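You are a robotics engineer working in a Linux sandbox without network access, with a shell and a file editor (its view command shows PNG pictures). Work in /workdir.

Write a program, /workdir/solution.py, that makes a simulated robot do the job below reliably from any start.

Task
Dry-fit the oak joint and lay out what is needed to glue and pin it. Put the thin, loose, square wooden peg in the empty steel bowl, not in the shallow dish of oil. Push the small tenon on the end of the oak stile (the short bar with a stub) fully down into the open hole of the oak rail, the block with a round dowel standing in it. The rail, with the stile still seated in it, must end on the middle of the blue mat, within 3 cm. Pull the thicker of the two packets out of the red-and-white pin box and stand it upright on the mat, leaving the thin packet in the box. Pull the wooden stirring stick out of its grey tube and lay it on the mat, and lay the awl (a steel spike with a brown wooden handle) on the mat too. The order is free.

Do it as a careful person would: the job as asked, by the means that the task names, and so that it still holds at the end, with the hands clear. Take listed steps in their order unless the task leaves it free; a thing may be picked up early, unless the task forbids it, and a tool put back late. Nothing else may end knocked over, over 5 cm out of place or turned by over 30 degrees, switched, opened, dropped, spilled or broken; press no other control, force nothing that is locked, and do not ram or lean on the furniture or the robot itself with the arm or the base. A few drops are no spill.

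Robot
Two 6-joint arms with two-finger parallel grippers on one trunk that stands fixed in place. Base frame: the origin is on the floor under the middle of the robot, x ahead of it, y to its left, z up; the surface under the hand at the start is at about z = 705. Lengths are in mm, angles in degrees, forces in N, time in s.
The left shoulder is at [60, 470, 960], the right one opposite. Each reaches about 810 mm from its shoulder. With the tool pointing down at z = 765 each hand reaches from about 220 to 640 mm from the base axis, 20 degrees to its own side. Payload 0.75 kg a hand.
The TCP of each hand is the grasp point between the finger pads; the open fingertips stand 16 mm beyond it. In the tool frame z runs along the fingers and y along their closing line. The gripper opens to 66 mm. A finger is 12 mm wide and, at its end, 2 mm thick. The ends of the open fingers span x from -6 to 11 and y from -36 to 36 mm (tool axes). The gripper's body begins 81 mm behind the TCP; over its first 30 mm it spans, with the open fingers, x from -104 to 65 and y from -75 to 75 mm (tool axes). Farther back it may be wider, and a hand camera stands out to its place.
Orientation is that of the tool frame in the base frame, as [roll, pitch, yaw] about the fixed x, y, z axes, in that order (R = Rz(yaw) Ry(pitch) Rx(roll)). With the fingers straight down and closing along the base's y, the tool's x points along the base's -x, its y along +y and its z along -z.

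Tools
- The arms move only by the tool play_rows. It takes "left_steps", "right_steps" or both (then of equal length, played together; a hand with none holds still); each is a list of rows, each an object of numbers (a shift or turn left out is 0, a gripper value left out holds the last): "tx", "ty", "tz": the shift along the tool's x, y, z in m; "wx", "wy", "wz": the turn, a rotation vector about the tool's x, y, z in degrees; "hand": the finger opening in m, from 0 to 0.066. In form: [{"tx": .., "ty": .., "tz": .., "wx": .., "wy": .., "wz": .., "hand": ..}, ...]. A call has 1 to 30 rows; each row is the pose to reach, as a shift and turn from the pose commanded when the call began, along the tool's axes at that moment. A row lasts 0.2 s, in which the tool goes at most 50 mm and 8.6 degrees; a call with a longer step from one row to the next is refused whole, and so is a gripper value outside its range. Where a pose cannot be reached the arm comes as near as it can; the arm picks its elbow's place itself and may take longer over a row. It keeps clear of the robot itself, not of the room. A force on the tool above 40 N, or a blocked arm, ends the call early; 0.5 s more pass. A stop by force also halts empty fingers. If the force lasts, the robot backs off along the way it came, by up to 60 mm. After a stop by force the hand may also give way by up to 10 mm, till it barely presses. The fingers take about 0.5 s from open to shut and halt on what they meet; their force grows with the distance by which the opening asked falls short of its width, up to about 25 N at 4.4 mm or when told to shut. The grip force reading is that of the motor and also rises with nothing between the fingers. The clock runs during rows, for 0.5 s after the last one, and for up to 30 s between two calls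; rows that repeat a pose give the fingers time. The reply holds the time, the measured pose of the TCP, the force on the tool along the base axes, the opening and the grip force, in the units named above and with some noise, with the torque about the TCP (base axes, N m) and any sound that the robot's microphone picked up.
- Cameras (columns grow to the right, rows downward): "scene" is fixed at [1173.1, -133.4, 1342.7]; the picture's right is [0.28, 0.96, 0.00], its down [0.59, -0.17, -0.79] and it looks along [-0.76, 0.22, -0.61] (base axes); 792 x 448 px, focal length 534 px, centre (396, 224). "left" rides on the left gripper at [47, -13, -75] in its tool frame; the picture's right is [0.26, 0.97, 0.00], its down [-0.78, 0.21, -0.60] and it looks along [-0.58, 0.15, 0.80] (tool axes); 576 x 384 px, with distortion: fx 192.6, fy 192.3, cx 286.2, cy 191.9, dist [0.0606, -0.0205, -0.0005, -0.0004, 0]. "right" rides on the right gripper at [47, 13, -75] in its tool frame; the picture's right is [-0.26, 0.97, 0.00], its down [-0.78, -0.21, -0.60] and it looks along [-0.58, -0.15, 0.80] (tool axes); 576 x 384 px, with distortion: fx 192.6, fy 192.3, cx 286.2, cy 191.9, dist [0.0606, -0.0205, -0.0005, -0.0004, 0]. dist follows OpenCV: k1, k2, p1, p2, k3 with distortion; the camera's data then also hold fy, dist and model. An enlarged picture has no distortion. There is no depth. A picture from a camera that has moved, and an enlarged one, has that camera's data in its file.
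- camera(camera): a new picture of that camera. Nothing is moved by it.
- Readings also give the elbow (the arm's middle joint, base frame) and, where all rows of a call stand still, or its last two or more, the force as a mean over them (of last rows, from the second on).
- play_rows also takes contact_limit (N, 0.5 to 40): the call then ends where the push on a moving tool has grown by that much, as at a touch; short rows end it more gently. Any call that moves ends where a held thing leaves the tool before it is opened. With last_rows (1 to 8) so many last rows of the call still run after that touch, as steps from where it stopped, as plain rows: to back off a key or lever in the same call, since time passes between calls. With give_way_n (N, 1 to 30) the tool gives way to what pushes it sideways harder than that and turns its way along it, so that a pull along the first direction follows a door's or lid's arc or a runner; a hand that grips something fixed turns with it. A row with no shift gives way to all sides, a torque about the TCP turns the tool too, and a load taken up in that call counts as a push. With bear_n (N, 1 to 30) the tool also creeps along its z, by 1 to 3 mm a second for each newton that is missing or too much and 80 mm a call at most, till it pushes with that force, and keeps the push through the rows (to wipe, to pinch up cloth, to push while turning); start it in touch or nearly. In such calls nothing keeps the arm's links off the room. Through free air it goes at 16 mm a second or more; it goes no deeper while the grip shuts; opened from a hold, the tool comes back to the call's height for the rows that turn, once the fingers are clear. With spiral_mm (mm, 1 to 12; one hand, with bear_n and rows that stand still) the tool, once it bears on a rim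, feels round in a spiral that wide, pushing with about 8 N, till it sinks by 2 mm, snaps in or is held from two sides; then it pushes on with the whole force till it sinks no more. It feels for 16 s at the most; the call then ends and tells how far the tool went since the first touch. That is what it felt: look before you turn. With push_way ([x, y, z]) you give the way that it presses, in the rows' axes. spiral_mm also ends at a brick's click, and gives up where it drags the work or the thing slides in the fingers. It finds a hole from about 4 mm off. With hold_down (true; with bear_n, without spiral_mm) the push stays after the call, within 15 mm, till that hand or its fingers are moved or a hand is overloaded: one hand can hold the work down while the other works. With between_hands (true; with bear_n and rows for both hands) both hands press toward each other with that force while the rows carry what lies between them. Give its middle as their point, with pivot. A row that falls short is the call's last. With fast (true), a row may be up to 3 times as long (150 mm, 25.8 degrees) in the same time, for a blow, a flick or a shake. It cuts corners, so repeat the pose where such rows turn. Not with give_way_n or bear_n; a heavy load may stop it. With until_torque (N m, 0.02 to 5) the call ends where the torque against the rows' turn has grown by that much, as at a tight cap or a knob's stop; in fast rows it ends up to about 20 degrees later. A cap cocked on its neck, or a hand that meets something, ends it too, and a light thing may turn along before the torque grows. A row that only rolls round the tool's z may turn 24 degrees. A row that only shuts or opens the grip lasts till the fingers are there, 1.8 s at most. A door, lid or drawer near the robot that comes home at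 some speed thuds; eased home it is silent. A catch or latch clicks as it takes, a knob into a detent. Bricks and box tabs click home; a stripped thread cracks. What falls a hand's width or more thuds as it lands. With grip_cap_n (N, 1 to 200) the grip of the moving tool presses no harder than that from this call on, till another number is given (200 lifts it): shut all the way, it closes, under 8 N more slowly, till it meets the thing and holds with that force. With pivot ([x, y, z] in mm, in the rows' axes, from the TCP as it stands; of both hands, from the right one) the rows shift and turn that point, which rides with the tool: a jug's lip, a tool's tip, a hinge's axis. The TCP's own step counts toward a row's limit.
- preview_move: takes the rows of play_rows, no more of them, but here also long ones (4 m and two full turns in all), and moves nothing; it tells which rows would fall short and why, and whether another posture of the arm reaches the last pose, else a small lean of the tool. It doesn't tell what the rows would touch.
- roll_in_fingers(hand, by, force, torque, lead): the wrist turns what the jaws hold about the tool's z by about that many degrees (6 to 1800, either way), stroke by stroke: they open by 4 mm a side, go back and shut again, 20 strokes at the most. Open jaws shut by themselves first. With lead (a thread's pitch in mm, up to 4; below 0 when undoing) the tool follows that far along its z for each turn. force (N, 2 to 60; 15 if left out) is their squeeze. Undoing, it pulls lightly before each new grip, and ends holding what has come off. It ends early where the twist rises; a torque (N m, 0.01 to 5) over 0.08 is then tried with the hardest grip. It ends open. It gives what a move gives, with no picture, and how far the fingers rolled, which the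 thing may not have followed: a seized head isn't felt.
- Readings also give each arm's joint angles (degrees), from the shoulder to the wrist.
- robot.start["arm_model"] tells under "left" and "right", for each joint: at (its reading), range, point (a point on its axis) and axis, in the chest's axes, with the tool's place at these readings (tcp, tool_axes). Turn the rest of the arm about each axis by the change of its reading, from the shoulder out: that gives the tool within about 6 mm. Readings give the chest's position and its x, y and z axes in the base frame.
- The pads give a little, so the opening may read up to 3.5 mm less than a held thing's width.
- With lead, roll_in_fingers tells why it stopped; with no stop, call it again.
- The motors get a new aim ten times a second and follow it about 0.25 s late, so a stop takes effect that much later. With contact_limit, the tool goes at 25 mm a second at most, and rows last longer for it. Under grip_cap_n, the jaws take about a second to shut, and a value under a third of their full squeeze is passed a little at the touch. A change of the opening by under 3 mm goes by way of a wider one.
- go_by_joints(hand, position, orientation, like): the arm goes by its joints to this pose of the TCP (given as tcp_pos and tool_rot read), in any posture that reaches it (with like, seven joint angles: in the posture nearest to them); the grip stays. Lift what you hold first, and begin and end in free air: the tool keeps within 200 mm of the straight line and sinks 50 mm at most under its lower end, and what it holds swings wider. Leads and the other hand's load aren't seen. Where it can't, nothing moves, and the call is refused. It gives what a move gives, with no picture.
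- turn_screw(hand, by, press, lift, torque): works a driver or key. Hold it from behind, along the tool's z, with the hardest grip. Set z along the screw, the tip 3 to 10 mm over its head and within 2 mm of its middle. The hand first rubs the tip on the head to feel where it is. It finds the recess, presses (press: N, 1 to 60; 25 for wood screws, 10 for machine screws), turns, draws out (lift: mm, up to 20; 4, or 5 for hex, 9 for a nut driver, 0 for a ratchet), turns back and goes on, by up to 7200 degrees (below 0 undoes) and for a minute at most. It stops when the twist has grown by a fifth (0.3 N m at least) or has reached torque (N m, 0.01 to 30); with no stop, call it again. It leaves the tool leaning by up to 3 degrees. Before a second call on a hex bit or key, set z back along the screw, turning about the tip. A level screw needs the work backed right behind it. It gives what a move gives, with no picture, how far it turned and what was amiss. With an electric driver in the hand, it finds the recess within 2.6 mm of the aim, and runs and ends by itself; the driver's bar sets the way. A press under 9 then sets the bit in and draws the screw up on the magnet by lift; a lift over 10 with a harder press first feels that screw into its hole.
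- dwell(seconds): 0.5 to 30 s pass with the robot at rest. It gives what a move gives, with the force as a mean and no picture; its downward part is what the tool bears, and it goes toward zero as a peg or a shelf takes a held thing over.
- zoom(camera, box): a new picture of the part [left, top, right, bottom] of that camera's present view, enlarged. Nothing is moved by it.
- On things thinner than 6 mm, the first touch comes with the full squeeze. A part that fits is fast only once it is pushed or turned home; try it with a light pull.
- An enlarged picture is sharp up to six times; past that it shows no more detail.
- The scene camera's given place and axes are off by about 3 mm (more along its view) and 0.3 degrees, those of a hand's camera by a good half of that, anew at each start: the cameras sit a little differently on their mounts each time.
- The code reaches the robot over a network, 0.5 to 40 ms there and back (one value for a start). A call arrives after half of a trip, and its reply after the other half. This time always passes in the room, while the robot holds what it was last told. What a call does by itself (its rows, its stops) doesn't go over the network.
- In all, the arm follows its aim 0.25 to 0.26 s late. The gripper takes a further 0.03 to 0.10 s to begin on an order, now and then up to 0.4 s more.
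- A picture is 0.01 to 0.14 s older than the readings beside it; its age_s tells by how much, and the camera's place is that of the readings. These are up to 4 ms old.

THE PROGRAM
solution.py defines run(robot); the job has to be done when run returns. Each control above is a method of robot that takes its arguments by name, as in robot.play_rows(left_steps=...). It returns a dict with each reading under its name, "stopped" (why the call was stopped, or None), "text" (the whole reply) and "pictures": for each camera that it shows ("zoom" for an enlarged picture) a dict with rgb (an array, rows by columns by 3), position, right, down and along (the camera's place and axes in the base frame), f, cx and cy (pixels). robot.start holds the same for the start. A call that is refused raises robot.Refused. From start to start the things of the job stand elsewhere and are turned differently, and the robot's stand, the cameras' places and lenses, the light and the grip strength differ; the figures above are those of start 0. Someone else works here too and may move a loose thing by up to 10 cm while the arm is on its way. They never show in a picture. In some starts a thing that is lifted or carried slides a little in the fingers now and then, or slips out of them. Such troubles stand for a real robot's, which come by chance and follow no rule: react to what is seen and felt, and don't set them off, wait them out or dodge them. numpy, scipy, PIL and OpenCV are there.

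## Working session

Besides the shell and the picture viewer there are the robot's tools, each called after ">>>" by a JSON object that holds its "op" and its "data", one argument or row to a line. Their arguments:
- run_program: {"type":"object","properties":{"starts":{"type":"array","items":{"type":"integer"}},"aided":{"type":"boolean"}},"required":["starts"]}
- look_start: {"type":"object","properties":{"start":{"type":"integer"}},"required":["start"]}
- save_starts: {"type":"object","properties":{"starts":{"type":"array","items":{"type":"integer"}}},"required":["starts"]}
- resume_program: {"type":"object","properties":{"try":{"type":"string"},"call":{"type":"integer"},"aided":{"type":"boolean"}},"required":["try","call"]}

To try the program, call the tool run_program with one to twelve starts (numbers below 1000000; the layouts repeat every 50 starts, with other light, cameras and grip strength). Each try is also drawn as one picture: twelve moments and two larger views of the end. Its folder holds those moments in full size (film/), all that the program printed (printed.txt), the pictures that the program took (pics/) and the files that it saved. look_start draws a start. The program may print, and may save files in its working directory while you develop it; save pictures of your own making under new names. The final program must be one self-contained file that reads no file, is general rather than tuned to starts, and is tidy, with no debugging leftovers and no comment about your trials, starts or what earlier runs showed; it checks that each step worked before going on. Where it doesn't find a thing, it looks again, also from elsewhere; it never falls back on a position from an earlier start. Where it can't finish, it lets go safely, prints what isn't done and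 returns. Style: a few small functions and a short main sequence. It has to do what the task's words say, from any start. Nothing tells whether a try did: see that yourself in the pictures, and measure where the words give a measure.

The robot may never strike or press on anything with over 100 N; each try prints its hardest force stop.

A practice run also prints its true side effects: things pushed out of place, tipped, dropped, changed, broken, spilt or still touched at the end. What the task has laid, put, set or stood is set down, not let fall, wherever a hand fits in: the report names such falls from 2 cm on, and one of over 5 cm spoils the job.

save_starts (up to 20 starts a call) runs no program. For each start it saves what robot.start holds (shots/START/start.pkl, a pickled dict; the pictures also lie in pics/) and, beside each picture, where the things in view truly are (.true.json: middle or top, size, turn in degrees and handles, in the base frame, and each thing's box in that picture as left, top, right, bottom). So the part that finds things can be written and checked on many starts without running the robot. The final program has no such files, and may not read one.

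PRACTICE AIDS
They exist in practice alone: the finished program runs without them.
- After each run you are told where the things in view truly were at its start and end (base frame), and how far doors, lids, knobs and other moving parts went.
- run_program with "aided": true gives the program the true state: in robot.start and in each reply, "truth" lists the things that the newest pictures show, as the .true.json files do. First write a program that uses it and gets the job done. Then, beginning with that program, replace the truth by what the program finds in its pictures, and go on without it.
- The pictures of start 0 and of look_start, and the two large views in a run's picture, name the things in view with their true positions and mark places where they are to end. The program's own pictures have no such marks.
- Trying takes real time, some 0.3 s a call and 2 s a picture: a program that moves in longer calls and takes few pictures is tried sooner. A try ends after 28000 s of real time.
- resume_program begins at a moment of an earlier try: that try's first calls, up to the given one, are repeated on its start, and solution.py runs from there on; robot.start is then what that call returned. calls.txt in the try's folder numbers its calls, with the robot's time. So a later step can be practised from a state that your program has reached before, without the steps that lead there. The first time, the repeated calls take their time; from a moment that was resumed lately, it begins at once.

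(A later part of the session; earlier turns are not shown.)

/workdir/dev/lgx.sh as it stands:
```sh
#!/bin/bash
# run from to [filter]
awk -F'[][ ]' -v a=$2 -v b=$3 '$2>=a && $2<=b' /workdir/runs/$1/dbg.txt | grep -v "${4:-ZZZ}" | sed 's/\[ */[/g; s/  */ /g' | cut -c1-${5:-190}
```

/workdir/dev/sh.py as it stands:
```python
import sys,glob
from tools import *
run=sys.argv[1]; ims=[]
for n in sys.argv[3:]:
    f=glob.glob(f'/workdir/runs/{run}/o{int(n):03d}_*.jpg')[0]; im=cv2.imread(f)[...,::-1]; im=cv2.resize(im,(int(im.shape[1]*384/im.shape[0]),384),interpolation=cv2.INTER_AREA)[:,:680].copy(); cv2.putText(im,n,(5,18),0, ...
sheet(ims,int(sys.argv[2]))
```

```bash
cd /workdir/dev; ./lgx.sh 019_start62 0 18 ZZZ 200;  ./lgx.sh 019_start61 18 75 ZZZ 200
```

```text
[3 5s] travel left miss [0. -1.2 -1. ] [-0.2 -0.1 0.2] at [300. 468.8 1039. ] lead [-0.3 -1.4 0.1 -0.1 -0.2 -0.4] F [13.0, -2.0, 5.7] 
[5 10s] travel right miss [-0. 0.1 -0.5] [-0. 0.2 -0.2] at [300. -469.9 1039.5] lead [-0.2 -1.2 0. -0.1 -0.1 -0.3] F [12.3, 1.5, 6.4] 
[10 11s] look 7 scene f1103 0.5s 
[10 11s] look 8 scene f1216 0.5s 
[10 11s] look 9 scene f968 0.5s 
[10 11s] look 10 scene f1331 0.5s 
[10 11s] best mat 0.93 [576.2 -107. 707. ] 90 2.5s [-3.8 3. 0. ]
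[10 11s] best rail 0.27 [824.1 413.9 725. ] 3 3.5s [544.1 470.9 0. ]
[10 11s] best stile 0.35 [809.8 401.6 720. ] 3 2.3s [487.8 581.6 0. ]
[10 11s] best bowl 0.80 [428.9 166.8 728. ] -8 0.9s [-4.1 4.8 0. ]
[10 11s] best box 0.71 [586.2 155. 742.5] 1 4.3s [-3.8 5. 0.5]
[10 11s] best thin packet 0.77 [607.3 129.9 763. ] 1 1.0s [-2.7 4.9 -0. ]
[10 11s] best packet 0.74 [573.6 169.5 752. ] -2 1.0s [-4.4 5.5 -0. ]
[10 11s] best tube 0.83 [416.4 295.9 760. ] -9 1.2s [-3.6 5.9 0. ]
[10 11s] best stick 0.62 [431.4 295.3 807.1] -175 1.0s [-3.6 5.3 -0.9]
[10 11s] best awl 0.59 [632.5 401.6 720.1] 83 2.4s [-3.5 7.6 -0.9]
[10 11s] best peg 0.17 [417.1 170.2 720.4] 96 0.8s [148.1 256.2 -29.6]
[10 11s] best peg 0.46 [801.2 452.9 710. ] 4 1.5s [532.2 538.9 -40. ]
[11 41s] travel right miss [-0.6 1. -0.1] [0.1 -0.1 -0. ] at [339.4 -169. 1009.9] lead [0.1 -0.1 -0.8 -0. -0.3 0. ] F [-10.2, -13.2, -4.3] 
[13 41s] ALIGN right [0.2 13.3 -11.1 1.5 -3.5 3.3] 0.43->0.70 0.4s
[13 41s] look 12 right f193 1.5s mat:0.88/0.60[-3.5 4.1 -0. ] bowl:0.40/1.00[-4.5 5.1 0. ]
[13 41s] look 13 right f395 1.5s mat:0.93/0.34[-3.5 4.1 -0. ]
[13 41s] best rail 0.56 [275.9 -82.4 725. ] 90 5.3s [-4.1 -25.4 0. ]
[13 41s] best stile 0.81 [319.2 -177.3 720. ] 0 3.5s [-2.8 2.7 0. ]
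[13 41s] best awl 0.44 [629.2 403.5 720.1] 87 3.9s [-6.8 9.5 -0.9]
[13 41s] best peg 0.16 [415.4 183.1 720.6] 72 1.2s [146.4 269.1 -29.4]
[13 41s] best peg 0.44 [799.9 452.5 710. ] 7 2.3s [530.9 538.5 -40. ]
[14 64s] travel right miss [-0.1 1.1 -1. ] [0.1 -0. -0.2] at [299.9 -468.9 1039. ] lead [-0.4 -1.4 0. 0.1 0.3 -0.5] F [13.9, 1.4, 3.7] 
[16 69s] travel left miss [0.2 1.5 0.4] [0.1 0. -0.2] at [380.2 171.5 1030.4] lead [0.3 0. -1. -0. 0.1 0.4] F [-13.2, 14.3, -8.1] 
[18 69s] ALIGN left [-1.1 -2.8 1.1 0.3 2.1 2.2] 0.22->0.72 0.8s
[18 69s] look 17 left f193 2.4s mat:0.70/0.42[-3.7 4. -0. ] bowl:0.86/1.00[-4.6 4.8 0. ] box:0.72/0.60[-3.8 5. 0.4] thin :0.70/0.61[-3.1 5.1 -0.1] packe:0.78/0.58[-3.5 4.9 -0. ] tube:0.67/0.89[-4. 5.4
[18 69s] look 18 left f395 2.4s mat:0.88/0.17[-3.7 4. -0. ] bowl:0.95/1.00[-4.6 4.8 0. ] box:0.86/0.58[-3.8 5. 0.4] thin :0.74/0.27[-3.1 5.1 -0.1] packe:0.83/0.35[-3.5 4.9 -0. ] tube:0.75/0.92[-4. 5.4
[18 69s] best rail 0.31 [821.4 391.1 725. ] 1 7.5s [541.4 448.1 0. ]
[18 69s] best awl 0.79 [627.6 402. 720.1] 88 4.9s [-8.4 8. -0.9]
[18 69s] best peg 0.10 [427.9 178. 720. ] 128 1.4s [158.9 264. -30. ]
[18 69s] best peg 0.73 [265.2 -73.5 710. ] 4 3.1s [-3.8 12.5 -40. ]
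[18 58s] ALIGN left [0.3 -3.3 -4.5 -0.1 -3.2 -0.9] 0.29->0.69 1.0s
[18 58s] look 17 left f193 2.8s mat:0.74/0.34[2.7 -1.3 -0. ] rail:0.69/0.88[2.4 -1.4 0.2] bowl:0.92/0.83[2.3 -1.8 -0.2] box:0.70/0.55[2.5 -0.7 0.5] thin :0.47/0.51[2.7 -0.9 0.1] packe:0.81/0.48[2.6 -1
[18 58s] look 18 left f395 2.8s rail:0.79/0.65[2.4 -1.4 0.2] bowl:0.96/0.83[2.3 -1.8 -0.2] box:0.83/0.57[2.5 -0.7 0.5] thin :0.66/0.29[2.7 -0.9 0.1] packe:0.80/0.32[2.6 -1. 0.1] tube:0.75/0.92[2.4 -1.
[18 58s] best awl 0.72 [576.5 222.3 720.1] 12 4.9s [3.5 -0.7 -0.9]
[18 58s] GRIP peg right w 10 grace 0 [411.8 -98.7 768. ] lean 23 toward 91 x -90 q [39.5 38.7 93.9 32. 35.2 -67.6] site [-3.1 0. 17.9] 0.6s
[19 71s] travel left miss [0.1 -1.2 1.4] [0.2 0.5 -0.1] at [300.1 468.8 1041.4] lead [-0.6 -1. 0.2 0. -0.1 -0.5] F [12.0, -1.6, 5.0] 
[22 77s] travel right miss [0.2 3.1 -0.8] [0.3 -0. 0.3] at [412.2 -116.7 818. ] lead [-0. -0.7 1. 0.2 -0.8 -0.1] F [3.4, 1.9, 5.6] 
[25 77s] look 23 right f193 3.5s mat:0.96/0.32[2.6 -1.5 -0. ] rail:0.72/0.80[2. -1.1 0.2] bowl:0.68/0.50[2.2 -1.8 -0.2] box:0.71/0.32[2.3 -0.7 0.5] packe:0.62/0.20[2.4 -1. 0. ] tube:0.85/0.30[2.2 -1.2
[25 77s] look 24 scene f2922 3.5s mat:0.92/0.16[2.6 -1.5 -0. ] rail:0.82/0.30[2. -1.1 0.2]
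[25 77s] look 25 right f396 3.5s mat:0.95/0.25[2.6 -1.5 -0. ] rail:0.84/0.76[2. -1.1 0.2] peg:0.45/1.00[37.8 -17.1 -0. ]
[25 77s] track peg 0.49/2.00 [410.8 -95.1 750. ] [37.8 -17.1 -0. ] 0.3s
[26 84s] slide right miss [-2.9 -2.4 -4.1] [0.2 -0.2 -0.1] at [408. -111.5 789.7] lead [0.2 -0.3 -0. -0. -0.1 0.2] F [4.3, 3.1, 6.1] 
[28 84s] look 27 scene f2935 2.6s rail:0.83/0.19[2.1 -1. 0.2]
[28 84s] look 28 right f396 2.6s mat:0.90/0.20[2.5 -1.5 -0. ] rail:0.84/0.71[2.1 -1. 0.2] peg:0.42/1.00[37.8 -17. -0. ]
[28 84s] track peg 0.44/1.00 [410.8 -95. 750. ] [37.8 -17. -0. ] 0.2s
[32 92s] settle right miss [-1.5 -0.7 -1.3] [0.1 -0. -0. ] at [409.4 -109.7 792.3] lead [-0.2 -0.2 -0.2 -0.1 0.4 0.1] F [3.1, 2.8, 5.4] 
[33 94s] slide right miss [-0.3 -0.4 -1.2] [0.3 -0.2 -0.2] at [410.5 -98.5 766.7] lead [0.2 -0.4 -0.6 0.3 -0.8 -0.4] F [-9.7, -8.1, 4.9] 
[33 94s] settle right miss [-0.3 -0.4 -1.2] [0.3 -0.2 -0.2] at [410.5 -98.5 766.7] lead [0.2 -0.4 -0.6 0.3 -0.8 -0.4] F [-9.7, -8.1, 4.9] 
[34 95s] fingers 0 -> 0.5
[35 96s] fingers 26 -> 25.9
[36 98s] fingers 26 -> 25.9
[37 99s] slide right miss [1. -0.1 2.6] [-0.5 0.3 -0.1] at [412.5 -117.5 820.6] lead [-0.1 -2.4 -0. -0.5 0.5 0.5] F [12.6, 10.8, -7.7] 
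[38 101s] fingers 66 -> 66.0
[38 101s] PRINT the fingers missed the peg
[39 102s] slide right miss [0.5 0.7 2.1] [-0.4 0. -0. ] at [412.4 -134. 859.6] lead [-0.3 -2.4 0.2 -0.1 0.3 -0.1] F [12.4, 10.1, -5.8] 
[39 102s] GRIP peg right w 10 grace 0 [410.9 -90.9 768.2] lean 30 toward 90 x -90 q [38.2 38.8 97. 48.2 31.8 -83.3] site [4.1 0. 18.2] 0.4s
[40 104s] travel right miss [0.7 -2.3 -1.7] [-0.2 -0.5 -0.1] at [411.6 -120.8 814.1] lead [-0.2 -0.2 0.1 0.7 -0.1 -0.6] F [3.8, 2.5, 5.8] 
[43 104s] look 41 right f193 3.7s mat:0.97/0.38[2.5 -1.5 -0. ] rail:0.76/0.79[1.9 -1. 0.2] bowl:0.58/0.42[2.2 -1.7 -0.2] box:0.74/0.30[2.3 -0.7 0.5] packe:0.71/0.21[2.4 -1. 0. ] tube:0.61/0.85[2.2 -1.
[43 104s] look 42 scene f2935 3.7s rail:0.83/0.19[1.9 -1. 0.2]
[43 104s] look 43 right f396 3.7s mat:0.95/0.27[2.5 -1.5 -0. ] rail:0.80/0.75[1.9 -1. 0.2] peg:0.51/1.00[36.8 -17. -0.1]
[43 104s] track peg 0.47/1.93 [409.8 -95. 749.9] [36.8 -17. -0.1] 0.3s
[44 111s] slide right miss [-0.6 0.6 -0.1] [-0.2 0.2 0. ] at [409.3 -104.4 792.2] lead [0.1 -0.1 -1.1 0.2 -0. -0.2] F [-10.4, -9.4, 5.3] 
[46 111s] look 45 scene f2935 2.4s rail:0.83/0.18[1.9 -0.9 0.2]
[46 111s] look 46 right f396 2.4s mat:0.94/0.21[2.4 -1.6 -0. ] rail:0.81/0.63[1.9 -0.9 0.2] peg:0.44/1.00[36.6 -16.9 -0.1]
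[46 111s] track peg 0.39/1.00 [409.6 -94.9 749.9] [36.6 -16.9 -0.1] 0.3s
[46 111s] settle right miss [0.2 0.7 -0. ] [-0.2 0.1 0.1] at [409.8 -104.2 792.3] lead [0. -0.1 -1. 0.4 0.1 -0.4] F [-10.4, -9.4, 5.3] 
[47 117s] slide right miss [1.7 1.7 1.6] [-0.2 0.5 0. ] at [411.3 -89.1 769.7] lead [0.2 -0.1 -0.7 -0.2 -0.3 0. ] F [-11.4, -10.0, 9.0] 
[51 120s] settle right miss [1.4 -1.2 0.9] [-0.3 -0.1 0.1] at [411. -92.1 769. ] lead [0.4 -0. 0.5 -0.4 0.4 -0.2] F [9.1, 3.1, 6.8] 
[52 121s] fingers 0 -> 0.0
[53 122s] fingers 26 -> 25.8
[54 123s] fingers 26 -> 25.8
[55 125s] slide right miss [0.8 -0.1 2.2] [-0.3 -0.1 0.2] at [407.5 -120.4 814.5] lead [-0.2 -2.5 0.3 0.5 0.2 -0.3] F [11.6, 9.1, -8.0] 
[56 126s] fingers 66 -> 66.1
[56 126s] PRINT the fingers missed the peg
[57 128s] slide right miss [0.1 0.4 1.4] [-0.4 0.1 0.3] at [406.5 -140.5 850.9] lead [-0.3 -2.3 0. -0.1 0.6 0.3] F [12.7, 8.9, -7.4] 
[59 134s] travel right miss [-0. -1. -1.5] [-0.2 0.1 0.1] at [300. -471. 1038.5] lead [-0. -1.3 -0.1 0. 0.5 0.3] F [11.9, -0.4, 2.2] 
[64 135s] look 61 scene f916 5.1s mat:0.97/1.00[2.5 -1.5 -0. ] rail:0.77/0.75[1.9 -1.3 0.2] stile:0.52/0.30[2.6 -1.4 -0. ] bowl:0.85/0.73[2.2 -2. -0.2] box:0.80/0.76 thin :0.71/0.53 packe:0.78/0.23[2.
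[64 135s] look 62 scene f1336 5.1s rail:0.79/0.48[1.9 -1.3 0.2] bowl:0.88/0.95[2.2 -2. -0.2] box:0.82/0.80 thin :0.69/0.54 packe:0.79/0.45[2.5 -1. 0. ] tube:0.87/0.93[2.2 -1.1 0. ] stick:0.67/0.51[2.8
[64 135s] look 63 scene f861 5.1s mat:0.99/1.00[2.5 -1.5 -0. ] rail:0.80/0.71[1.9 -1.3 0.2] stile:0.71/0.30[2.6 -1.4 -0. ] bowl:0.71/0.51[2.2 -2. -0.2] box:0.79/0.58 peg:0.46/0.89[29.9 -23.1 -0.3]
[64 135s] look 64 scene f1279 5.1s mat:0.93/0.22[2.5 -1.5 -0. ] rail:0.83/0.52[1.9 -1.3 0.2] bowl:0.86/0.54[2.2 -2. -0.2] box:0.84/0.80 thin :0.75/0.53 packe:0.78/0.44[2.5 -1. 0. ] tube:0.88/0.92[2.2 
[64 135s] track peg 0.55/2.58 [410.9 -95.1 749.7] [29.9 -23.1 -0.3] 0.4s
[64 135s] GRIP peg right w 10 grace 0 [410.9 -98.2 767.6] lean 23 toward 90 x -90 q [39.8 38.7 94.2 32.4 34.7 -67.9] site [-3.1 0. 17.9] 0.4s
[66 150s] travel right miss [-0.8 0.4 -0.1] [0.4 -0.2 0.1] at [410.2 -119. 818.3] lead [0.1 -0.3 0.5 0.2 -0.9 -0.2] F [4.4, 3.6, 5.0] 
[69 150s] look 67 right f193 3.2s mat:0.97/0.34[2.5 -1.5 -0. ] rail:0.80/0.82[1.7 -1.2 0.2] bowl:0.69/0.50[2.2 -2. -0.2] box:0.71/0.31[2.3 -0.7 0.5] packe:0.67/0.20[2.4 -1. 0. ] tube:0.94/0.30[2.2 -1.
[69 150s] look 68 scene f2935 3.2s mat:0.92/0.15[2.5 -1.5 -0. ] rail:0.82/0.25[1.7 -1.2 0.2]
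[69 150s] look 69 right f396 3.2s mat:0.95/0.25[2.5 -1.5 -0. ] rail:0.86/0.77[1.7 -1.2 0.2] peg:0.28/1.00[29.5 -23.2 -0.3]
[69 150s] track peg 0.29/1.93 [410.5 -95.2 749.7] [29.5 -23.2 -0.3] 0.3s
[69 150s] best peg 0.69 [384.2 -74. 750.1] -177 1.1s [3.2 -2. 0.1]
[69 150s] best peg 0.13 [351.9 112.8 717.3] 91 0.5s [-29.1 184.8 -32.7]
[69 150s] PRINT the peg has moved
[70 158s] slide right miss [0.2 -0.7 1.5] [-0.1 -0.1 0.2] at [410.7 -134.7 856.7] lead [-0.1 -2.4 0.3 0.1 0.1 0.1] F [12.7, 10.7, -6.5] 
[70 158s] GRIP peg right w 10 grace 0 [380.9 -73.5 768. ] lean 22 toward 3 x -178 q [57.9 39.3 92.9 -27.9 37.2 82.9] site [3.1 -0. 17.9] 0.3s
[72 164s] travel right miss [-0.7 -0.9 -1.7] [-0.1 -0.1 0.2] at [359.4 -75.4 817.3] lead [0.2 -0.3 0.1 -0.1 -0.3 0.2] F [1.9, 4.0, 5.3] 
[75 164s] look 73 right f193 3.2s mat:0.98/0.54[2.5 -1.5 0. ] rail:0.88/0.80[2.2 -1.5 0.3] stile:0.69/0.62[2.3 -1.3 -0.1] bowl:0.84/0.38[2. -1.9 -0.3] peg:0.78/0.95[3.3 -1.4 0.1]
[75 164s] look 74 scene f2922 3.2s mat:0.88/0.16[2.5 -1.5 0. ] rail:0.90/0.86[2.2 -1.5 0.3] peg:0.73/0.93[3.3 -1.4 0.1]
[75 164s] look 75 right f396 3.2s mat:0.97/0.31[2.5 -1.5 0. ] rail:0.87/0.73[2.2 -1.5 0.3] peg:0.79/1.00[3.3 -1.4 0.1]
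```

```bash
cd /workdir/dev; grep -h "best peg\|GRIP\|PLACE\|PECK\|PRINT" ../runs/019_start72/dbg.txt | cut -c1-190 | head -70; ./lgx.sh 019_start72 196 240 "ALIGN" 210
```

```text
[10 10s]   best peg 0.64 [ 519.5 -183.6  750. ] -92 1.5s [ 35.5 -13.6  -0. ]
[10 10s]   best peg 0.05 [395.2 115.8 715.5] -3 0.7s [-88.8 285.8 -34.5]
[18 56s] GRIP peg right w 10 grace 0 [ 518.3 -191.1  768.3] lean 30 toward 91 x -89 q [ 22.3  45.6  83.2  38.1  44.9 -94.4] site [ 5.9 -0.  18.2] 0.2s
[38 98s] PRINT the fingers missed the peg
[39 99s] GRIP peg right w 10 grace 0 [ 516.8 -190.8  768.2] lean 30 toward 90 x -90 q [ 22.1  45.   84.6  39.   43.6 -95.2] site [ 5.9 -0.  18.2] 0.1s
[55 123s] PRINT the fingers missed the peg
[63 131s] GRIP peg right w 10 grace 0 [ 517.1 -190.8  768.2] lean 30 toward 90 x -90 q [ 22.1  45.1  84.4  38.9  43.8 -95.1] site [ 5.9 -0.  18.2] 0.1s
[82 171s] PRINT the fingers missed the peg
[83 172s] GRIP peg right w 10 grace 0 [ 516.7 -183.6  768.2] lean 38 toward 90 x -90 q [  20.5   46.    86.    50.6   44.2 -105.6] site [-1.1 -0.  18.2] 0.1s
[100 197s] PRINT the fingers missed the peg
[108 205s] GRIP rail right w 10 grace 0 [ 492.8 -100.   778.5] lean 30 toward 0 x -180 q [ 48.8  44.9  82.2 -38.2  35.4  75.4] site [40.   0.1 53.2] 0.6s
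[121 232s] PLACE rail True 1 [ 627.9 -108.8  729. ] 150 hand [593.4 -88.2 782.1] lean 30 toward 59 x -121 0.1s
[137 260s]   best peg 0.78 [ 646.2 -131.6  754.1] -112 0.7s [-2.8  1.4  0.1]
[137 260s]   best peg 0.00 [383.4 134.4 716.8] 64 0.3s [-265.6  267.4  -37.2]
[137 260s] GRIP stile right w 40 grace 0 [ 355.7 -179.   729. ] lean 38 toward 0 x -180 q [ 60.4  36.7 121.9 -90.2  29.5 143.3] site [-14.    0.    9.2] 0.1s
[158 290s] PLACE stile True 1 [ 664.2 -127.4  781.7] 49 hand [ 660.5 -134.3  797.6] lean 53 toward 60 x 60 0.0s
[182 328s] PECK True
[190 338s] GRIP stile right w 40 grace 0 [ 675.7 -135.7  835.4] lean 52 toward 66 x -130 q [ 19.4  62.1  45.7  53.   43.3 -66.7] site [-46.4   0.    4.3] 0.1s
[208 368s] PLACE stile True 1 [ 665.  -127.3  781.8] 58 hand [ 662.9 -130.7  827.2] lean 53 toward 60 x -119 0.0s
[210 374s] PRINT the right arm was stopped: stopped in row 4 (right hand): the force on the tool passed its limit at 40 N (the readings are from after the stop); the commanded pose is now th
[210 374s] PLACE stile True 1 [ 665.  -127.3  781.8] 58 hand [ 662.9 -130.7  827.2] lean 53 toward 60 x -119 0.0s
[212 376s] PRINT the right arm was stopped: stopped in row 3 (right hand): the force on the tool passed its limit at 40 N (the readings are from after the stop); the commanded pose is now th
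[215 379s] PRINT the right arm was stopped: stopped in row 2 (right hand): the force on the tool passed its limit at 40 N (the readings are from after the stop); the commanded pose is now th
[216 381s] PLACE stile True 1 [ 665.  -127.3  781.8] 58 hand [ 662.9 -130.7  827.2] lean 53 toward 60 x -119 0.0s
[218 383s] PRINT the right arm was stopped: stopped in row 2 (right hand): the force on the tool passed its limit at 40 N (the readings are from after the stop); the commanded pose is now th
[219 384s] PLACE stile True 1 [ 665.  -127.3  781.8] 58 hand [ 662.9 -130.7  827.2] lean 53 toward 60 x -119 0.0s
[221 386s] PRINT the right arm was stopped: stopped in row 2 (right hand): the force on the tool passed its limit at 40 N (the readings are from after the stop); the commanded pose is now th
[224 389s] PRINT the right arm was stopped: stopped in row 2 (right hand): the force on the tool passed its limit at 40 N (the readings are from after the stop); the commanded pose is now th
[227 392s] PRINT the right arm was stopped: stopped in row 2 (right hand): the force on the tool passed its limit at 40 N (the readings are from after the stop); the commanded pose is now th
[229 394s] PRINT the right arm was stopped: stopped in row 3 (right hand): the force on the tool passed its limit at 40 N (the readings are from after the stop); the commanded pose is now th
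[232 398s] PRINT the right arm was stopped: stopped in row 2 (right hand): the force on the tool passed its limit at 40 N (the readings are from after the stop); the commanded pose is now th
[234 400s] PRINT the right arm was stopped: stopped in row 3 (right hand): the force on the tool passed its limit at 40 N (the readings are from after the stop); the commanded pose is now th
[235 401s] GRIP packet left w 44 grace 0 [599.8 165.8 802.9] lean 38 toward -3 x 176 q [ 35.9  45.9  77.5 -40.   26.7  63.3] site [-24.6   0.   51.2] 0.9s
[253 432s] PRINT the left arm was stopped: stopped in row 11 (left hand): the held thing left the tool; the commanded pose is now the measured one
[260 439s] GRIP packet left w 44 grace 0 [588.8 169.2 803.2] lean 38 toward 0 x 179 q [ 36.9  45.   79.3 -43.5  29.   70. ] site [-30.6   0.   51.2] 1.0s
[276 476s] PLACE packet True 1 [587.8  -9.2 752. ] -45 hand [566.9  11.8 803.1] lean 39 toward -45 x 134 0.4s
[305 530s] GRIP stick left w 16 grace 0 [469.  291.9 843.6] lean 57 toward -6 x -5 q [  34.    20.1  134.9 -138.1   33.8  -18.2] site [-33.1  -0.  -17.9] 0.9s
[320 569s] PLACE stick False 1 [410. -30. 708.] -30 hand [380.6 -13.1 725.5] lean 23 toward -31 x 150 0.4s
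[336 602s] GRIP stick right w 16 grace 0 [345.4   6.5 725.4] lean 15 toward -30 x 150 q [ 65.2  60.3  57.6 -17.8  61.9 102.7] site [-75.5   0.   17.3] 0.5s
[352 635s] PLACE stick True 1 [627.4 -88.6 712. ] 45 hand [ 573.9 -142.6  729.1] lean 15 toward 46 x -135 0.1s
[367 661s] GRIP awl left w 37 grace 0 [663.9 344.1 729.4] lean 20 toward -21 x 135 q [ 10.8  58.1  62.3   5.7  37.3 -35.5] site [-33.5  -0.9   6.9] 2.5s
[385 692s] PLACE awl False 3 [410.  -30.  720.1] 0 hand [376.5 -29.3 727.4] lean 20 toward -21 x -177 1.5s
[401 723s] GRIP awl right w 37 grace 0 [366.9 -36.2 729.6] lean 20 toward 22 x 178 q [ 60.   46.3  87.9 -24.3  29.7  79.2] site [-43.5  -0.9   6.9] 0.7s
[420 757s] PLACE awl True 1 [ 667.6 -188.6  724.1] 45 hand [ 636.2 -218.5  735. ] lean 20 toward 23 x -133 0.3s
[442 794s] GRIP peg right w 10 grace 0 [ 521.8 -244.6  769.4] lean 31 toward 70 x -108 q [ 17.5  38.7  97.7  46.3  30.7 -91.8] site [ 5.9 -0.  18.2] 0.1s
[460 826s] PLACE peg True 1 [372.9 132.2 719. ] -120 hand [370.2 128.4 736.6] lean 30 toward 59 x -120 0.0s
[476 854s] PRINT Traceback (most recent call last):
[476 854s] PRINT calls 476 sim 853.8 cpu 390
[196 356s] slide right miss [2.8 -1.3 1.5] [-0.4 -0.1 0.4] at [669.7 -157. 853.9] lead [0.3 -0.7 -0.1 0.7 -0.6 -0.3] F [-21.4, -7.2, 4.2] 
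[198 356s] look 197 scene f3124 2.4s 
[198 356s] look 198 right f338 2.4s mat:0.83/0.17[-2. 1.1 -0.1] stile:0.76/0.76[-1.8 2.3 0.4] box:0.77/0.42[-2.6 2.2 0.6]
[202 363s] settle right miss [1.1 0.1 2.4] [-0.1 0.3 0.4] at [668. -155.5 854.9] lead [0. -2.9 0.4 0.4 -0.4 -0. ] F [22.7, 6.4, -4.6] 
[203 365s] slide right miss [-1.3 0.8 2.2] [-0.1 -0. 0.5] at [674.6 -134.5 837.5] lead [0. 0.1 -1.6 -0.1 0.3 0.6] F [-24.5, -8.3, 4.2] 
[204 366s] settle right miss [0.6 0.8 -0.1] [-0.1 -0.3 -0. ] at [676.5 -134.5 835.2] lead [-0.3 -0.2 -0.8 0.7 0.2 -0.3] F [-25.4, -7.4, 5.4] 
[205 367s] fingers 0 -> 39.3
[206 368s] slide right miss [-3.6 -3.7 -28. ] [0.5 -2.1 -0.4] at [679.6 -141.2 856.9] lead [-0.1 -5.4 -1.3 0.4 0.2 0.8] F [24.2, 8.5, -19.4] 
[208 368s] look 207 scene f3085 2.2s rail:0.38/0.23[-1.6 11.7 -20.7] peg:0.00/0.20[-2.8 10.1 -20.7]
[208 368s] look 208 right f271 2.2s stile:0.72/0.54[-1.5 2.6 1.3] box:0.74/0.63[-2.6 2.2 0.6] packe:0.72/0.27[-3.5 0.5 -0.2]
[208 368s] PLACE stile True 1 [665. -127.3 781.8] 58 hand [662.9 -130.7 827.2] lean 53 toward 60 x -119 0.0s
[210 374s] PRINT the right arm was stopped: stopped in row 4 (right hand): the force on the tool passed its limit at 40 N (the readings are from after the stop); the commanded pose is now the measured one
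[210 374s] PLACE stile True 1 [665. -127.3 781.8] 58 hand [662.9 -130.7 827.2] lean 53 toward 60 x -119 0.0s
[212 376s] PRINT the right arm was stopped: stopped in row 3 (right hand): the force on the tool passed its limit at 40 N (the readings are from after the stop); the commanded pose is now the measured one
[213 378s] slide right miss [-4.7 -3.1 -32.1] [0.9 -2.3 -0.9] at [660. -155.9 844. ] lead [-0. -6. -1.1 0.4 0.2 0.8] F [23.8, 8.3, -21.2] 
[215 379s] PRINT the right arm was stopped: stopped in row 2 (right hand): the force on the tool passed its limit at 40 N (the readings are from after the stop); the commanded pose is now the measured one
[216 381s] slide right miss [-3.2 0.3 -16.5] [0.6 -1.5 0.2] at [655. -161.5 859.8] lead [-0.1 -5. -0.5 0.4 -0.2 0.6] F [12.3, 3.7, -14.5] 
[216 381s] PLACE stile True 1 [665. -127.3 781.8] 58 hand [662.9 -130.7 827.2] lean 53 toward 60 x -119 0.0s
[218 383s] PRINT the right arm was stopped: stopped in row 2 (right hand): the force on the tool passed its limit at 40 N (the readings are from after the stop); the commanded pose is now the measured one
[219 384s] slide right miss [-3.4 -3.4 -25.6] [0.4 -1.9 -0.5] at [647. -170.2 855.8] lead [0. -5. -2. 0.4 0.8 1. ] F [19.7, 6.6, -17.4] 
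[219 384s] PLACE stile True 1 [665. -127.3 781.8] 58 hand [662.9 -130.7 827.2] lean 53 toward 60 x -119 0.0s
[221 386s] PRINT the right arm was stopped: stopped in row 2 (right hand): the force on the tool passed its limit at 40 N (the readings are from after the stop); the commanded pose is now the measured one
[222 387s] slide right miss [-1. -2.1 -7.4] [0.1 -0.9 0.3] at [640.9 -177.8 871.9] lead [0. -4.1 -0.8 0.3 -0.1 0.8] F [5.5, 2.7, -11.8] 
[224 389s] PRINT the right arm was stopped: stopped in row 2 (right hand): the force on the tool passed its limit at 40 N (the readings are from after the stop); the commanded pose is now the measured one
[225 390s] slide right miss [-2.9 -1.8 -13.9] [0.2 -1.1 -0.3] at [632. -186.3 875.6] lead [-0. -3.6 -2.9 0.3 1.2 1.1] F [11.0, 2.7, -13.1] 
[227 392s] PRINT the right arm was stopped: stopped in row 2 (right hand): the force on the tool passed its limit at 40 N (the readings are from after the stop); the commanded pose is now the measured one
[229 394s] PRINT the right arm was stopped: stopped in row 3 (right hand): the force on the tool passed its limit at 40 N (the readings are from after the stop); the commanded pose is now the measured one
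[230 396s] slide right miss [1. -2.2 1.5] [-0.6 -0.4 0.6] at [618.2 -201. 877.8] lead [0.2 -3.4 -0.5 0.6 -0.1 0.5] F [-2.5, -1.4, -9.6] 
[232 398s] PRINT the right arm was stopped: stopped in row 2 (right hand): the force on the tool passed its limit at 40 N (the readings are from after the stop); the commanded pose is now the measured one
[234 400s] PRINT the right arm was stopped: stopped in row 3 (right hand): the force on the tool passed its limit at 40 N (the readings are from after the stop); the commanded pose is now the measured one
[235 401s] slide right miss [-0. -0.9 -0.1] [-0.4 -0.3 0.3] at [594.7 -213.9 876.8] lead [-0. -3.3 -1. 0.4 0.2 0.4] F [2.1, 1.0, -8.4] 
[235 401s] GRIP packet left w 44 grace 0 [599.8 165.8 802.9] lean 38 toward -3 x 176 q [35.9 45.9 77.5 -40. 26.7 63.3] site [-24.6 0. 51.2] 0.9s
[236 407s] travel right miss [1.3 0.2 -3.8] [0. 0. 0.1] at [301.3 -469.8 1036.2] lead [-0.2 -1.6 -0.3 -0.1 0.5 0.2] F [11.0, 1.2, 0.7] 
[239 413s] travel left miss [-2.1 0.2 0.8] [0.2 -0.2 0.2] at [564.1 168. 847.2] lead [0. 0. -0. -0.3 -0.7 -0. ] F [4.5, -2.8, 6.4] 
```

View /workdir/runs/019_start72/film.png

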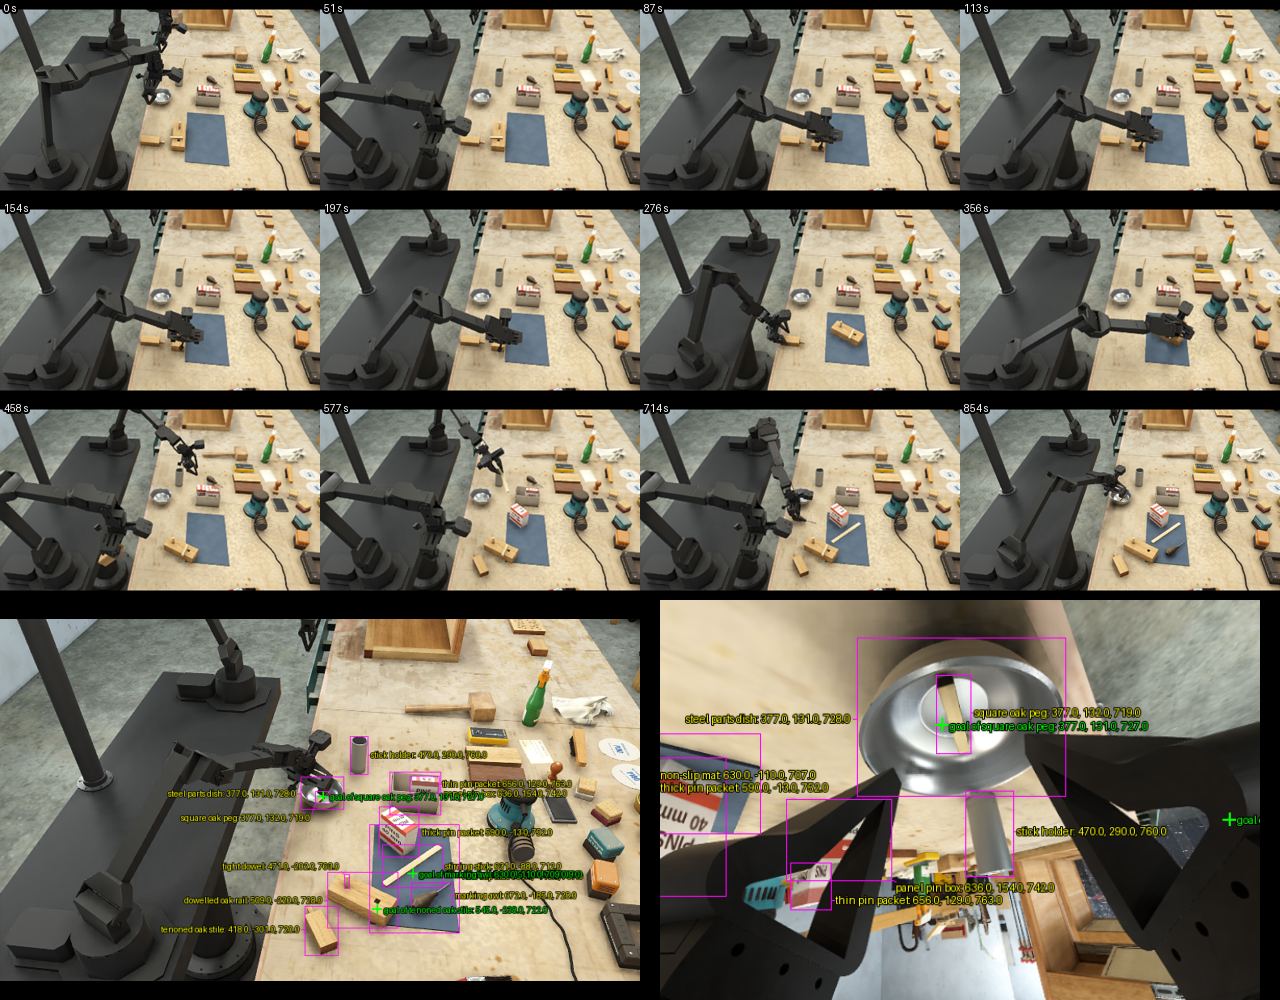

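```bash
cd /workdir/dev; ./lgx.sh 019_start72 158 195 "ALIGN\|nudge" 210;  ./lgx.sh 019_start72 10 34 "slide\|settle\|best [rbts]" 250; ls ../runs/019_start72/o0[0-3]* ../runs/019_start72/o1[6-9]* | xargs -n1 basename | xargs; python3 sh.py 019_start72 3 7 13 25 28 184 189
```

```text
[158 290s] look 157 scene f3693 1.9s stile:0.80/0.76[-2.1 1.4 0.3]
[158 290s] look 158 right f250 1.9s stile:0.59/0.83[-2.1 1.4 0.3]
[158 290s] PLACE stile True 1 [664.2 -127.4 781.7] 49 hand [660.5 -134.3 797.6] lean 53 toward 60 x 60 0.0s
[160 300s] travel right miss [-0.3 -1.3 -5.9] [-0.2 0.4 0.2] at [660.2 -135.6 846.7] lead [0. -1. 0.3 0. -0.6 0.4] F [1.2, 0.6, 3.6] 
[162 300s] look 161 scene f3165 2.4s 
[162 300s] look 162 right f188 2.4s rail:0.92/0.15[-2.5 1.6 0.2] stile:0.42/0.78[-2. 0.6 1.2] bowl:0.62/0.68[-2.8 0.2 -0.3] box:0.71/0.54[-2.6 2.1 0.6] thin :0.68/0.52[-2.3 1.8 -0. ] packe:0.48/0.19[-4. 0.4 0.1
[162 300s] track stile 0.52/0.87 [665. -127.4 827.2] [-2. 0.6 1.2] inhand [-18.2 0.3 9.4 -0. 141.4 -0.3] 0.3s
[165 300s] look 163 right f193 3.5s stile:0.52/0.77[-1.8 1.6 -0.1] bowl:0.71/0.68[-2.7 0.2 -0.3] box:0.81/0.57[-2.5 2.2 0.6] thin :0.69/0.32[-2.3 1.8 -0. ] packe:0.58/0.21[-3.8 0.5 -0. ] tube:0.94/0.42 peg:0.76
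[165 300s] look 164 scene f2552 3.5s mat:0.87/0.19[-2.2 1.1 -0.1] rail:0.69/0.22[-2.5 1.6 0.2]
[165 300s] look 165 right f224 3.5s rail:0.83/0.16[-2.5 1.6 0.2] stile:0.52/0.75[-1.8 1.6 -0.1] bowl:0.71/0.62[-2.7 0.2 -0.3] box:0.79/0.36[-2.5 2.2 0.6] tube:0.94/0.38 peg:0.82/0.53[-2.5 1. 0.2]
[166 310s] slide right miss [-0.7 -0.6 -5.7] [0.3 0.3 -0.2] at [658.5 -137.1 841.7] lead [0.1 -3.6 -0.3 -0.4 0.1 0.6] F [23.6, 8.1, -10.4] 
[168 310s] look 167 scene f1965 2.3s mat:0.89/0.20[-2.2 1. -0.1] rail:0.63/0.24[-2.5 1.6 0.2] bowl:0.77/0.30[-2.7 0.3 -0.3] box:0.79/0.44[-2.4 1.9 0.6]
[168 310s] look 168 right f182 2.3s rail:0.87/0.15[-2.5 1.6 0.2] stile:0.52/0.77[-2.4 1.4 0.1] bowl:0.68/0.82[-2.7 0.3 -0.3] box:0.83/0.57[-2.4 1.9 0.6] thin :0.67/0.40[-2.4 1.5 -0. ] packe:0.65/0.21[-3.6 0.2 -
[168 310s] track stile 0.53/0.87 [662.6 -128.6 823.1] [-2.4 1.4 0.1] inhand [-18.7 0.3 10. -0. 141. -0.3] 0.2s
[171 315s] look 170 scene f2006 2.1s mat:0.92/0.19[-2.2 1. -0.1] rail:0.62/0.19[-2.4 1.7 0.2] bowl:0.71/0.27[-2.6 0.3 -0.3] box:0.76/0.30[-2.4 2. 0.6]
[171 315s] look 171 right f182 2.1s stile:0.53/0.77[-1.7 1.7 -0.1] bowl:0.67/0.71[-2.6 0.3 -0.3] box:0.81/0.59[-2.4 2. 0.6] thin :0.70/0.36[-2.4 1.6 -0.1] packe:0.71/0.20[-3.4 0.3 -0.1] tube:0.95/0.40 peg:0.79/
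[171 315s] track stile 0.54/0.87 [666.3 -128.3 815.9] [-1.7 1.7 -0.1] inhand [-18.7 0.3 10. -0. 141.1 -0.3] 0.2s
[182 328s] PECK True
[183 330s] slide right miss [3.6 1.9 13.1] [0.4 -1.1 -0.3] at [662.9 -134.5 809.5] lead [-0.2 0.5 -0.5 -0.2 -0.3 -0.7] F [-14.4, -6.5, 12.6] 
[185 330s] look 184 scene f2157 2.2s mat:0.91/0.28[-2.2 1. -0.1] box:0.51/0.18[-2.4 2.1 0.6]
[185 330s] look 185 right f182 2.2s stile:0.61/0.65[-1.8 2.2 -0. ] bowl:0.57/0.54[-2.6 0.4 -0.3] box:0.76/0.60[-2.4 2.1 0.6] thin :0.59/0.17[-2.4 1.7 -0.1] packe:0.68/0.21[-3.4 0.4 -0.1] tube:0.93/0.34 peg:0.69
[186 335s] fingers 56 -> 56.3
[187 336s] slide right miss [-0.2 0.8 0.6] [0.1 -0.1 0.3] at [639.6 -173.1 833.3] lead [-0.2 -3.3 0.2 0. 0.2 0.2] F [17.3, 6.7, -9.9] 
[188 338s] fingers 66 -> 66.0
[190 338s] look 189 scene f3244 2.3s mat:0.62/0.26[-2.2 1.1 -0.1] stile:0.23/0.24[-9.5 3.4 2. ]
[190 338s] look 190 right f352 2.3s mat:0.86/0.25[-2.2 1.1 -0.1] rail:0.74/0.54[-2. 1.7 0.4] stile:0.19/0.89[-9.5 3.4 2. ] box:0.82/0.41[-2.4 2.1 0.6] peg:0.62/0.53[-2.7 1.1 -0.7]
[190 338s] track stile 0.67/1.16 [672. -129.2 789.4] [-2. 1.8 0.4] 0.3s
[190 338s] GRIP stile right w 40 grace 0 [675.7 -135.7 835.4] lean 52 toward 66 x -130 q [19.4 62.1 45.7 53. 43.3 -66.7] site [-46.4 0. 4.3] 0.1s
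[192 350s] travel right miss [0.1 -2.3 -0.9] [0.3 -0.5 0.2] at [658.1 -177.7 868.1] lead [-0. -0.6 0.5 0.8 -0.7 -0.5] F [3.3, 0.7, 4.9] 
[195 350s] look 193 right f193 4.2s mat:0.83/0.17[-2.1 1.1 -0.1] rail:0.42/0.20[-1.7 1.6 0.3] stile:0.36/0.86[-1.9 2.1 0.4] box:0.76/0.53[-2.5 2.2 0.6] packe:0.57/0.26[-3.4 0.5 -0.2] tube:0.67/0.87[-3.1 1.2 0.1
[195 350s] look 194 scene f3124 4.2s 
[195 350s] look 195 right f377 4.2s mat:0.91/0.20[-2.1 1.1 -0.1] rail:0.71/0.25[-1.7 1.6 0.3] stile:0.71/0.88[-1.9 2.1 0.4] box:0.77/0.44[-2.5 2.2 0.6]
[10 10s] look 7 scene f1293 0.4s 
[10 10s] look 8 scene f1767 0.4s 
[10 10s] look 9 scene f1253 0.4s 
[10 10s] look 10 scene f1723 0.4s 
[10 10s] best mat 0.95 [629.8 -107.7 707. ] 90 2.5s [-0.2 2.3 0. ]
[10 10s] best packet 0.77 [625.3 166.1 752. ] -3 1.0s [-2.7 2.1 0. ]
[10 10s] best awl 0.60 [691.1 323.4 720.1] -42 2.3s [-0.9 2.4 -0.9]
[10 10s] best peg 0.64 [519.5 -183.6 750. ] -92 1.5s [35.5 -13.6 -0. ]
[10 10s] best peg 0.05 [395.2 115.8 715.5] -3 0.7s [-88.8 285.8 -34.5]
[11 41s] travel right miss [0.9 1. -4.5] [0. 0.5 0.2] at [340.9 -169. 1005.5] lead [-0. -0.2 -1.5 0.2 0.8 0.1] F [-6.0, -6.9, -1.2] 
[13 41s] ALIGN right [-4.5 15.1 -14.1 3. -1. -1.3] 0.26->0.66 0.7s
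[13 41s] look 12 right f193 2.2s mat:0.93/0.39[-1. 1.2 -0. ] rail:0.63/0.73[-1.1 0.8 0.1] stile:0.65/1.00[-0.9 0.7 -0.1] bowl:0.38/0.98[-2. -0.3 -0. ]
[13 41s] look 13 right f395 2.2s rail:0.68/0.73[-1.1 0.8 0.1] stile:0.81/1.00[-0.9 0.7 -0.1] peg:0.33/1.00[34.6 -15.3 0.1]
[13 41s] best awl 0.60 [691.1 323.4 720.1] -42 3.7s [-0.9 2.4 -0.9]
[14 51s] travel right miss [-5.2 1.5 -1.5] [-0.1 -0.8 0.1] at [294.8 -468.5 1038.5] lead [-0.6 -1. -0.3 0. 0.1 -0.5] F [12.2, 1.9, 3.6] 
[16 56s] travel left miss [-1.9 1.3 -0.8] [0.1 -0.2 -0. ] at [378.1 171.3 1029.2] lead [0.2 0.2 -1.5 -0.2 0.3 0.1] F [-14.2, 14.2, -7.7] 
[18 56s] ALIGN left [9.7 -3.1 -3.3 -0.1 1.5 1.6] 0.22->0.76 1.0s
[18 56s] look 17 left f193 2.7s rail:0.68/0.58[-1.5 1. 0.1] stile:0.72/0.56[-1.4 0.9 -0.1] bowl:0.90/1.00[-2.7 0.5 -0.2] box:0.78/0.52[-2.2 2.3 0.6] thin :0.59/0.49[-2. 2. 0.] packe:0.64/0.50[-3.7 0.7 0.1] tube:0.86/0.84[-2.9 1.6 0.1]
[18 56s] look 18 left f395 2.7s bowl:0.96/1.00[-2.7 0.5 -0.2] box:0.85/0.44[-2.2 2.3 0.6] tube:0.92/0.88[-2.9 1.6 0.1] stick:0.41/0.39[-3.6 0.9 -0.2]
[18 56s] best awl 0.61 [690.8 323. 720.1] -42 5.0s [-1.2 2. -0.9]
[18 56s] GRIP peg right w 10 grace 0 [518.3 -191.1 768.3] lean 30 toward 91 x -89 q [22.3 45.6 83.2 38.1 44.9 -94.4] site [5.9 -0. 18.2] 0.2s
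[19 68s] travel left miss [-1.7 -0.3 -2.2] [-0.2 0. 0.2] at [298.3 469.7 1037.8] lead [-0.1 -1.1 -0.4 -0. -0.1 -0.3] F [12.7, -1.6, 6.7] 
[22 75s] travel right miss [-1.5 0.4 -1.5] [0.2 -0.1 0.5] at [517.1 -218.2 814.5] lead [0. -0.3 0. 0.2 -0.3 0.3] F [1.7, 0.2, 5.9] 
[25 75s] look 23 right f193 3.7s mat:0.92/0.28[-1.8 1.2 -0. ] rail:0.74/0.84[-1.8 1.2 0.1] stile:0.66/0.76[-1.8 0.9 -0.1] bowl:0.51/0.38[-2.8 0.4 -0.2] box:0.49/0.61[-2.3 2.1 0.6] packe:0.49/0.24[-3.8 0.5 0.1] tube:0.92/0.40[-2.9 1.5 0.1] peg:0.46/0.
[25 75s] look 24 scene f3676 3.7s rail:0.79/0.17[-1.8 1.2 0.1] stile:0.71/0.50[-1.8 0.9 -0.1]
[25 75s] look 25 right f396 3.7s mat:0.97/0.15[-1.8 1.2 -0. ] rail:0.82/0.83[-1.8 1.2 0.1] stile:0.59/0.17[-1.8 0.9 -0.1] peg:0.49/1.00[33.2 -14.8 0.1]
[25 75s] track peg 0.47/1.90 [517.2 -184.8 750.1] [33.2 -14.8 0.1] 0.3s
[28 82s] look 27 scene f3693 2.6s rail:0.81/0.16[-1.9 1.2 0.2] stile:0.71/0.51[-1.8 0.9 -0.1]
[28 82s] look 28 right f396 2.6s rail:0.85/0.70[-1.9 1.2 0.2] peg:0.44/1.00[32.8 -14.8 0. ]
[28 82s] track peg 0.41/1.00 [516.8 -184.8 750. ] [32.8 -14.8 0. ] 0.2s
[34 92s] fingers 0 -> 0.0
o007_scene.jpg o008_scene.jpg o009_scene.jpg o010_scene.jpg o012_right.jpg o013_right.jpg o017_left.jpg o018_left.jpg o023_right.jpg o024_scene.jpg o025_right.jpg o027_scene.jpg o028_right.jpg o161_scene.jpg o162_right.jpg o163_right.jpg o164_scene.jpg o165_right.jpg o167_scene.jpg o168_right.jpg o170_scene.jpg o171_right.jpg o184_scene.jpg o185_right.jpg o189_scene.jpg o190_right.jpg o193_right.jpg o194_scene.jpg o195_right.jpg o197_scene.jpg o198_right.jpg
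```

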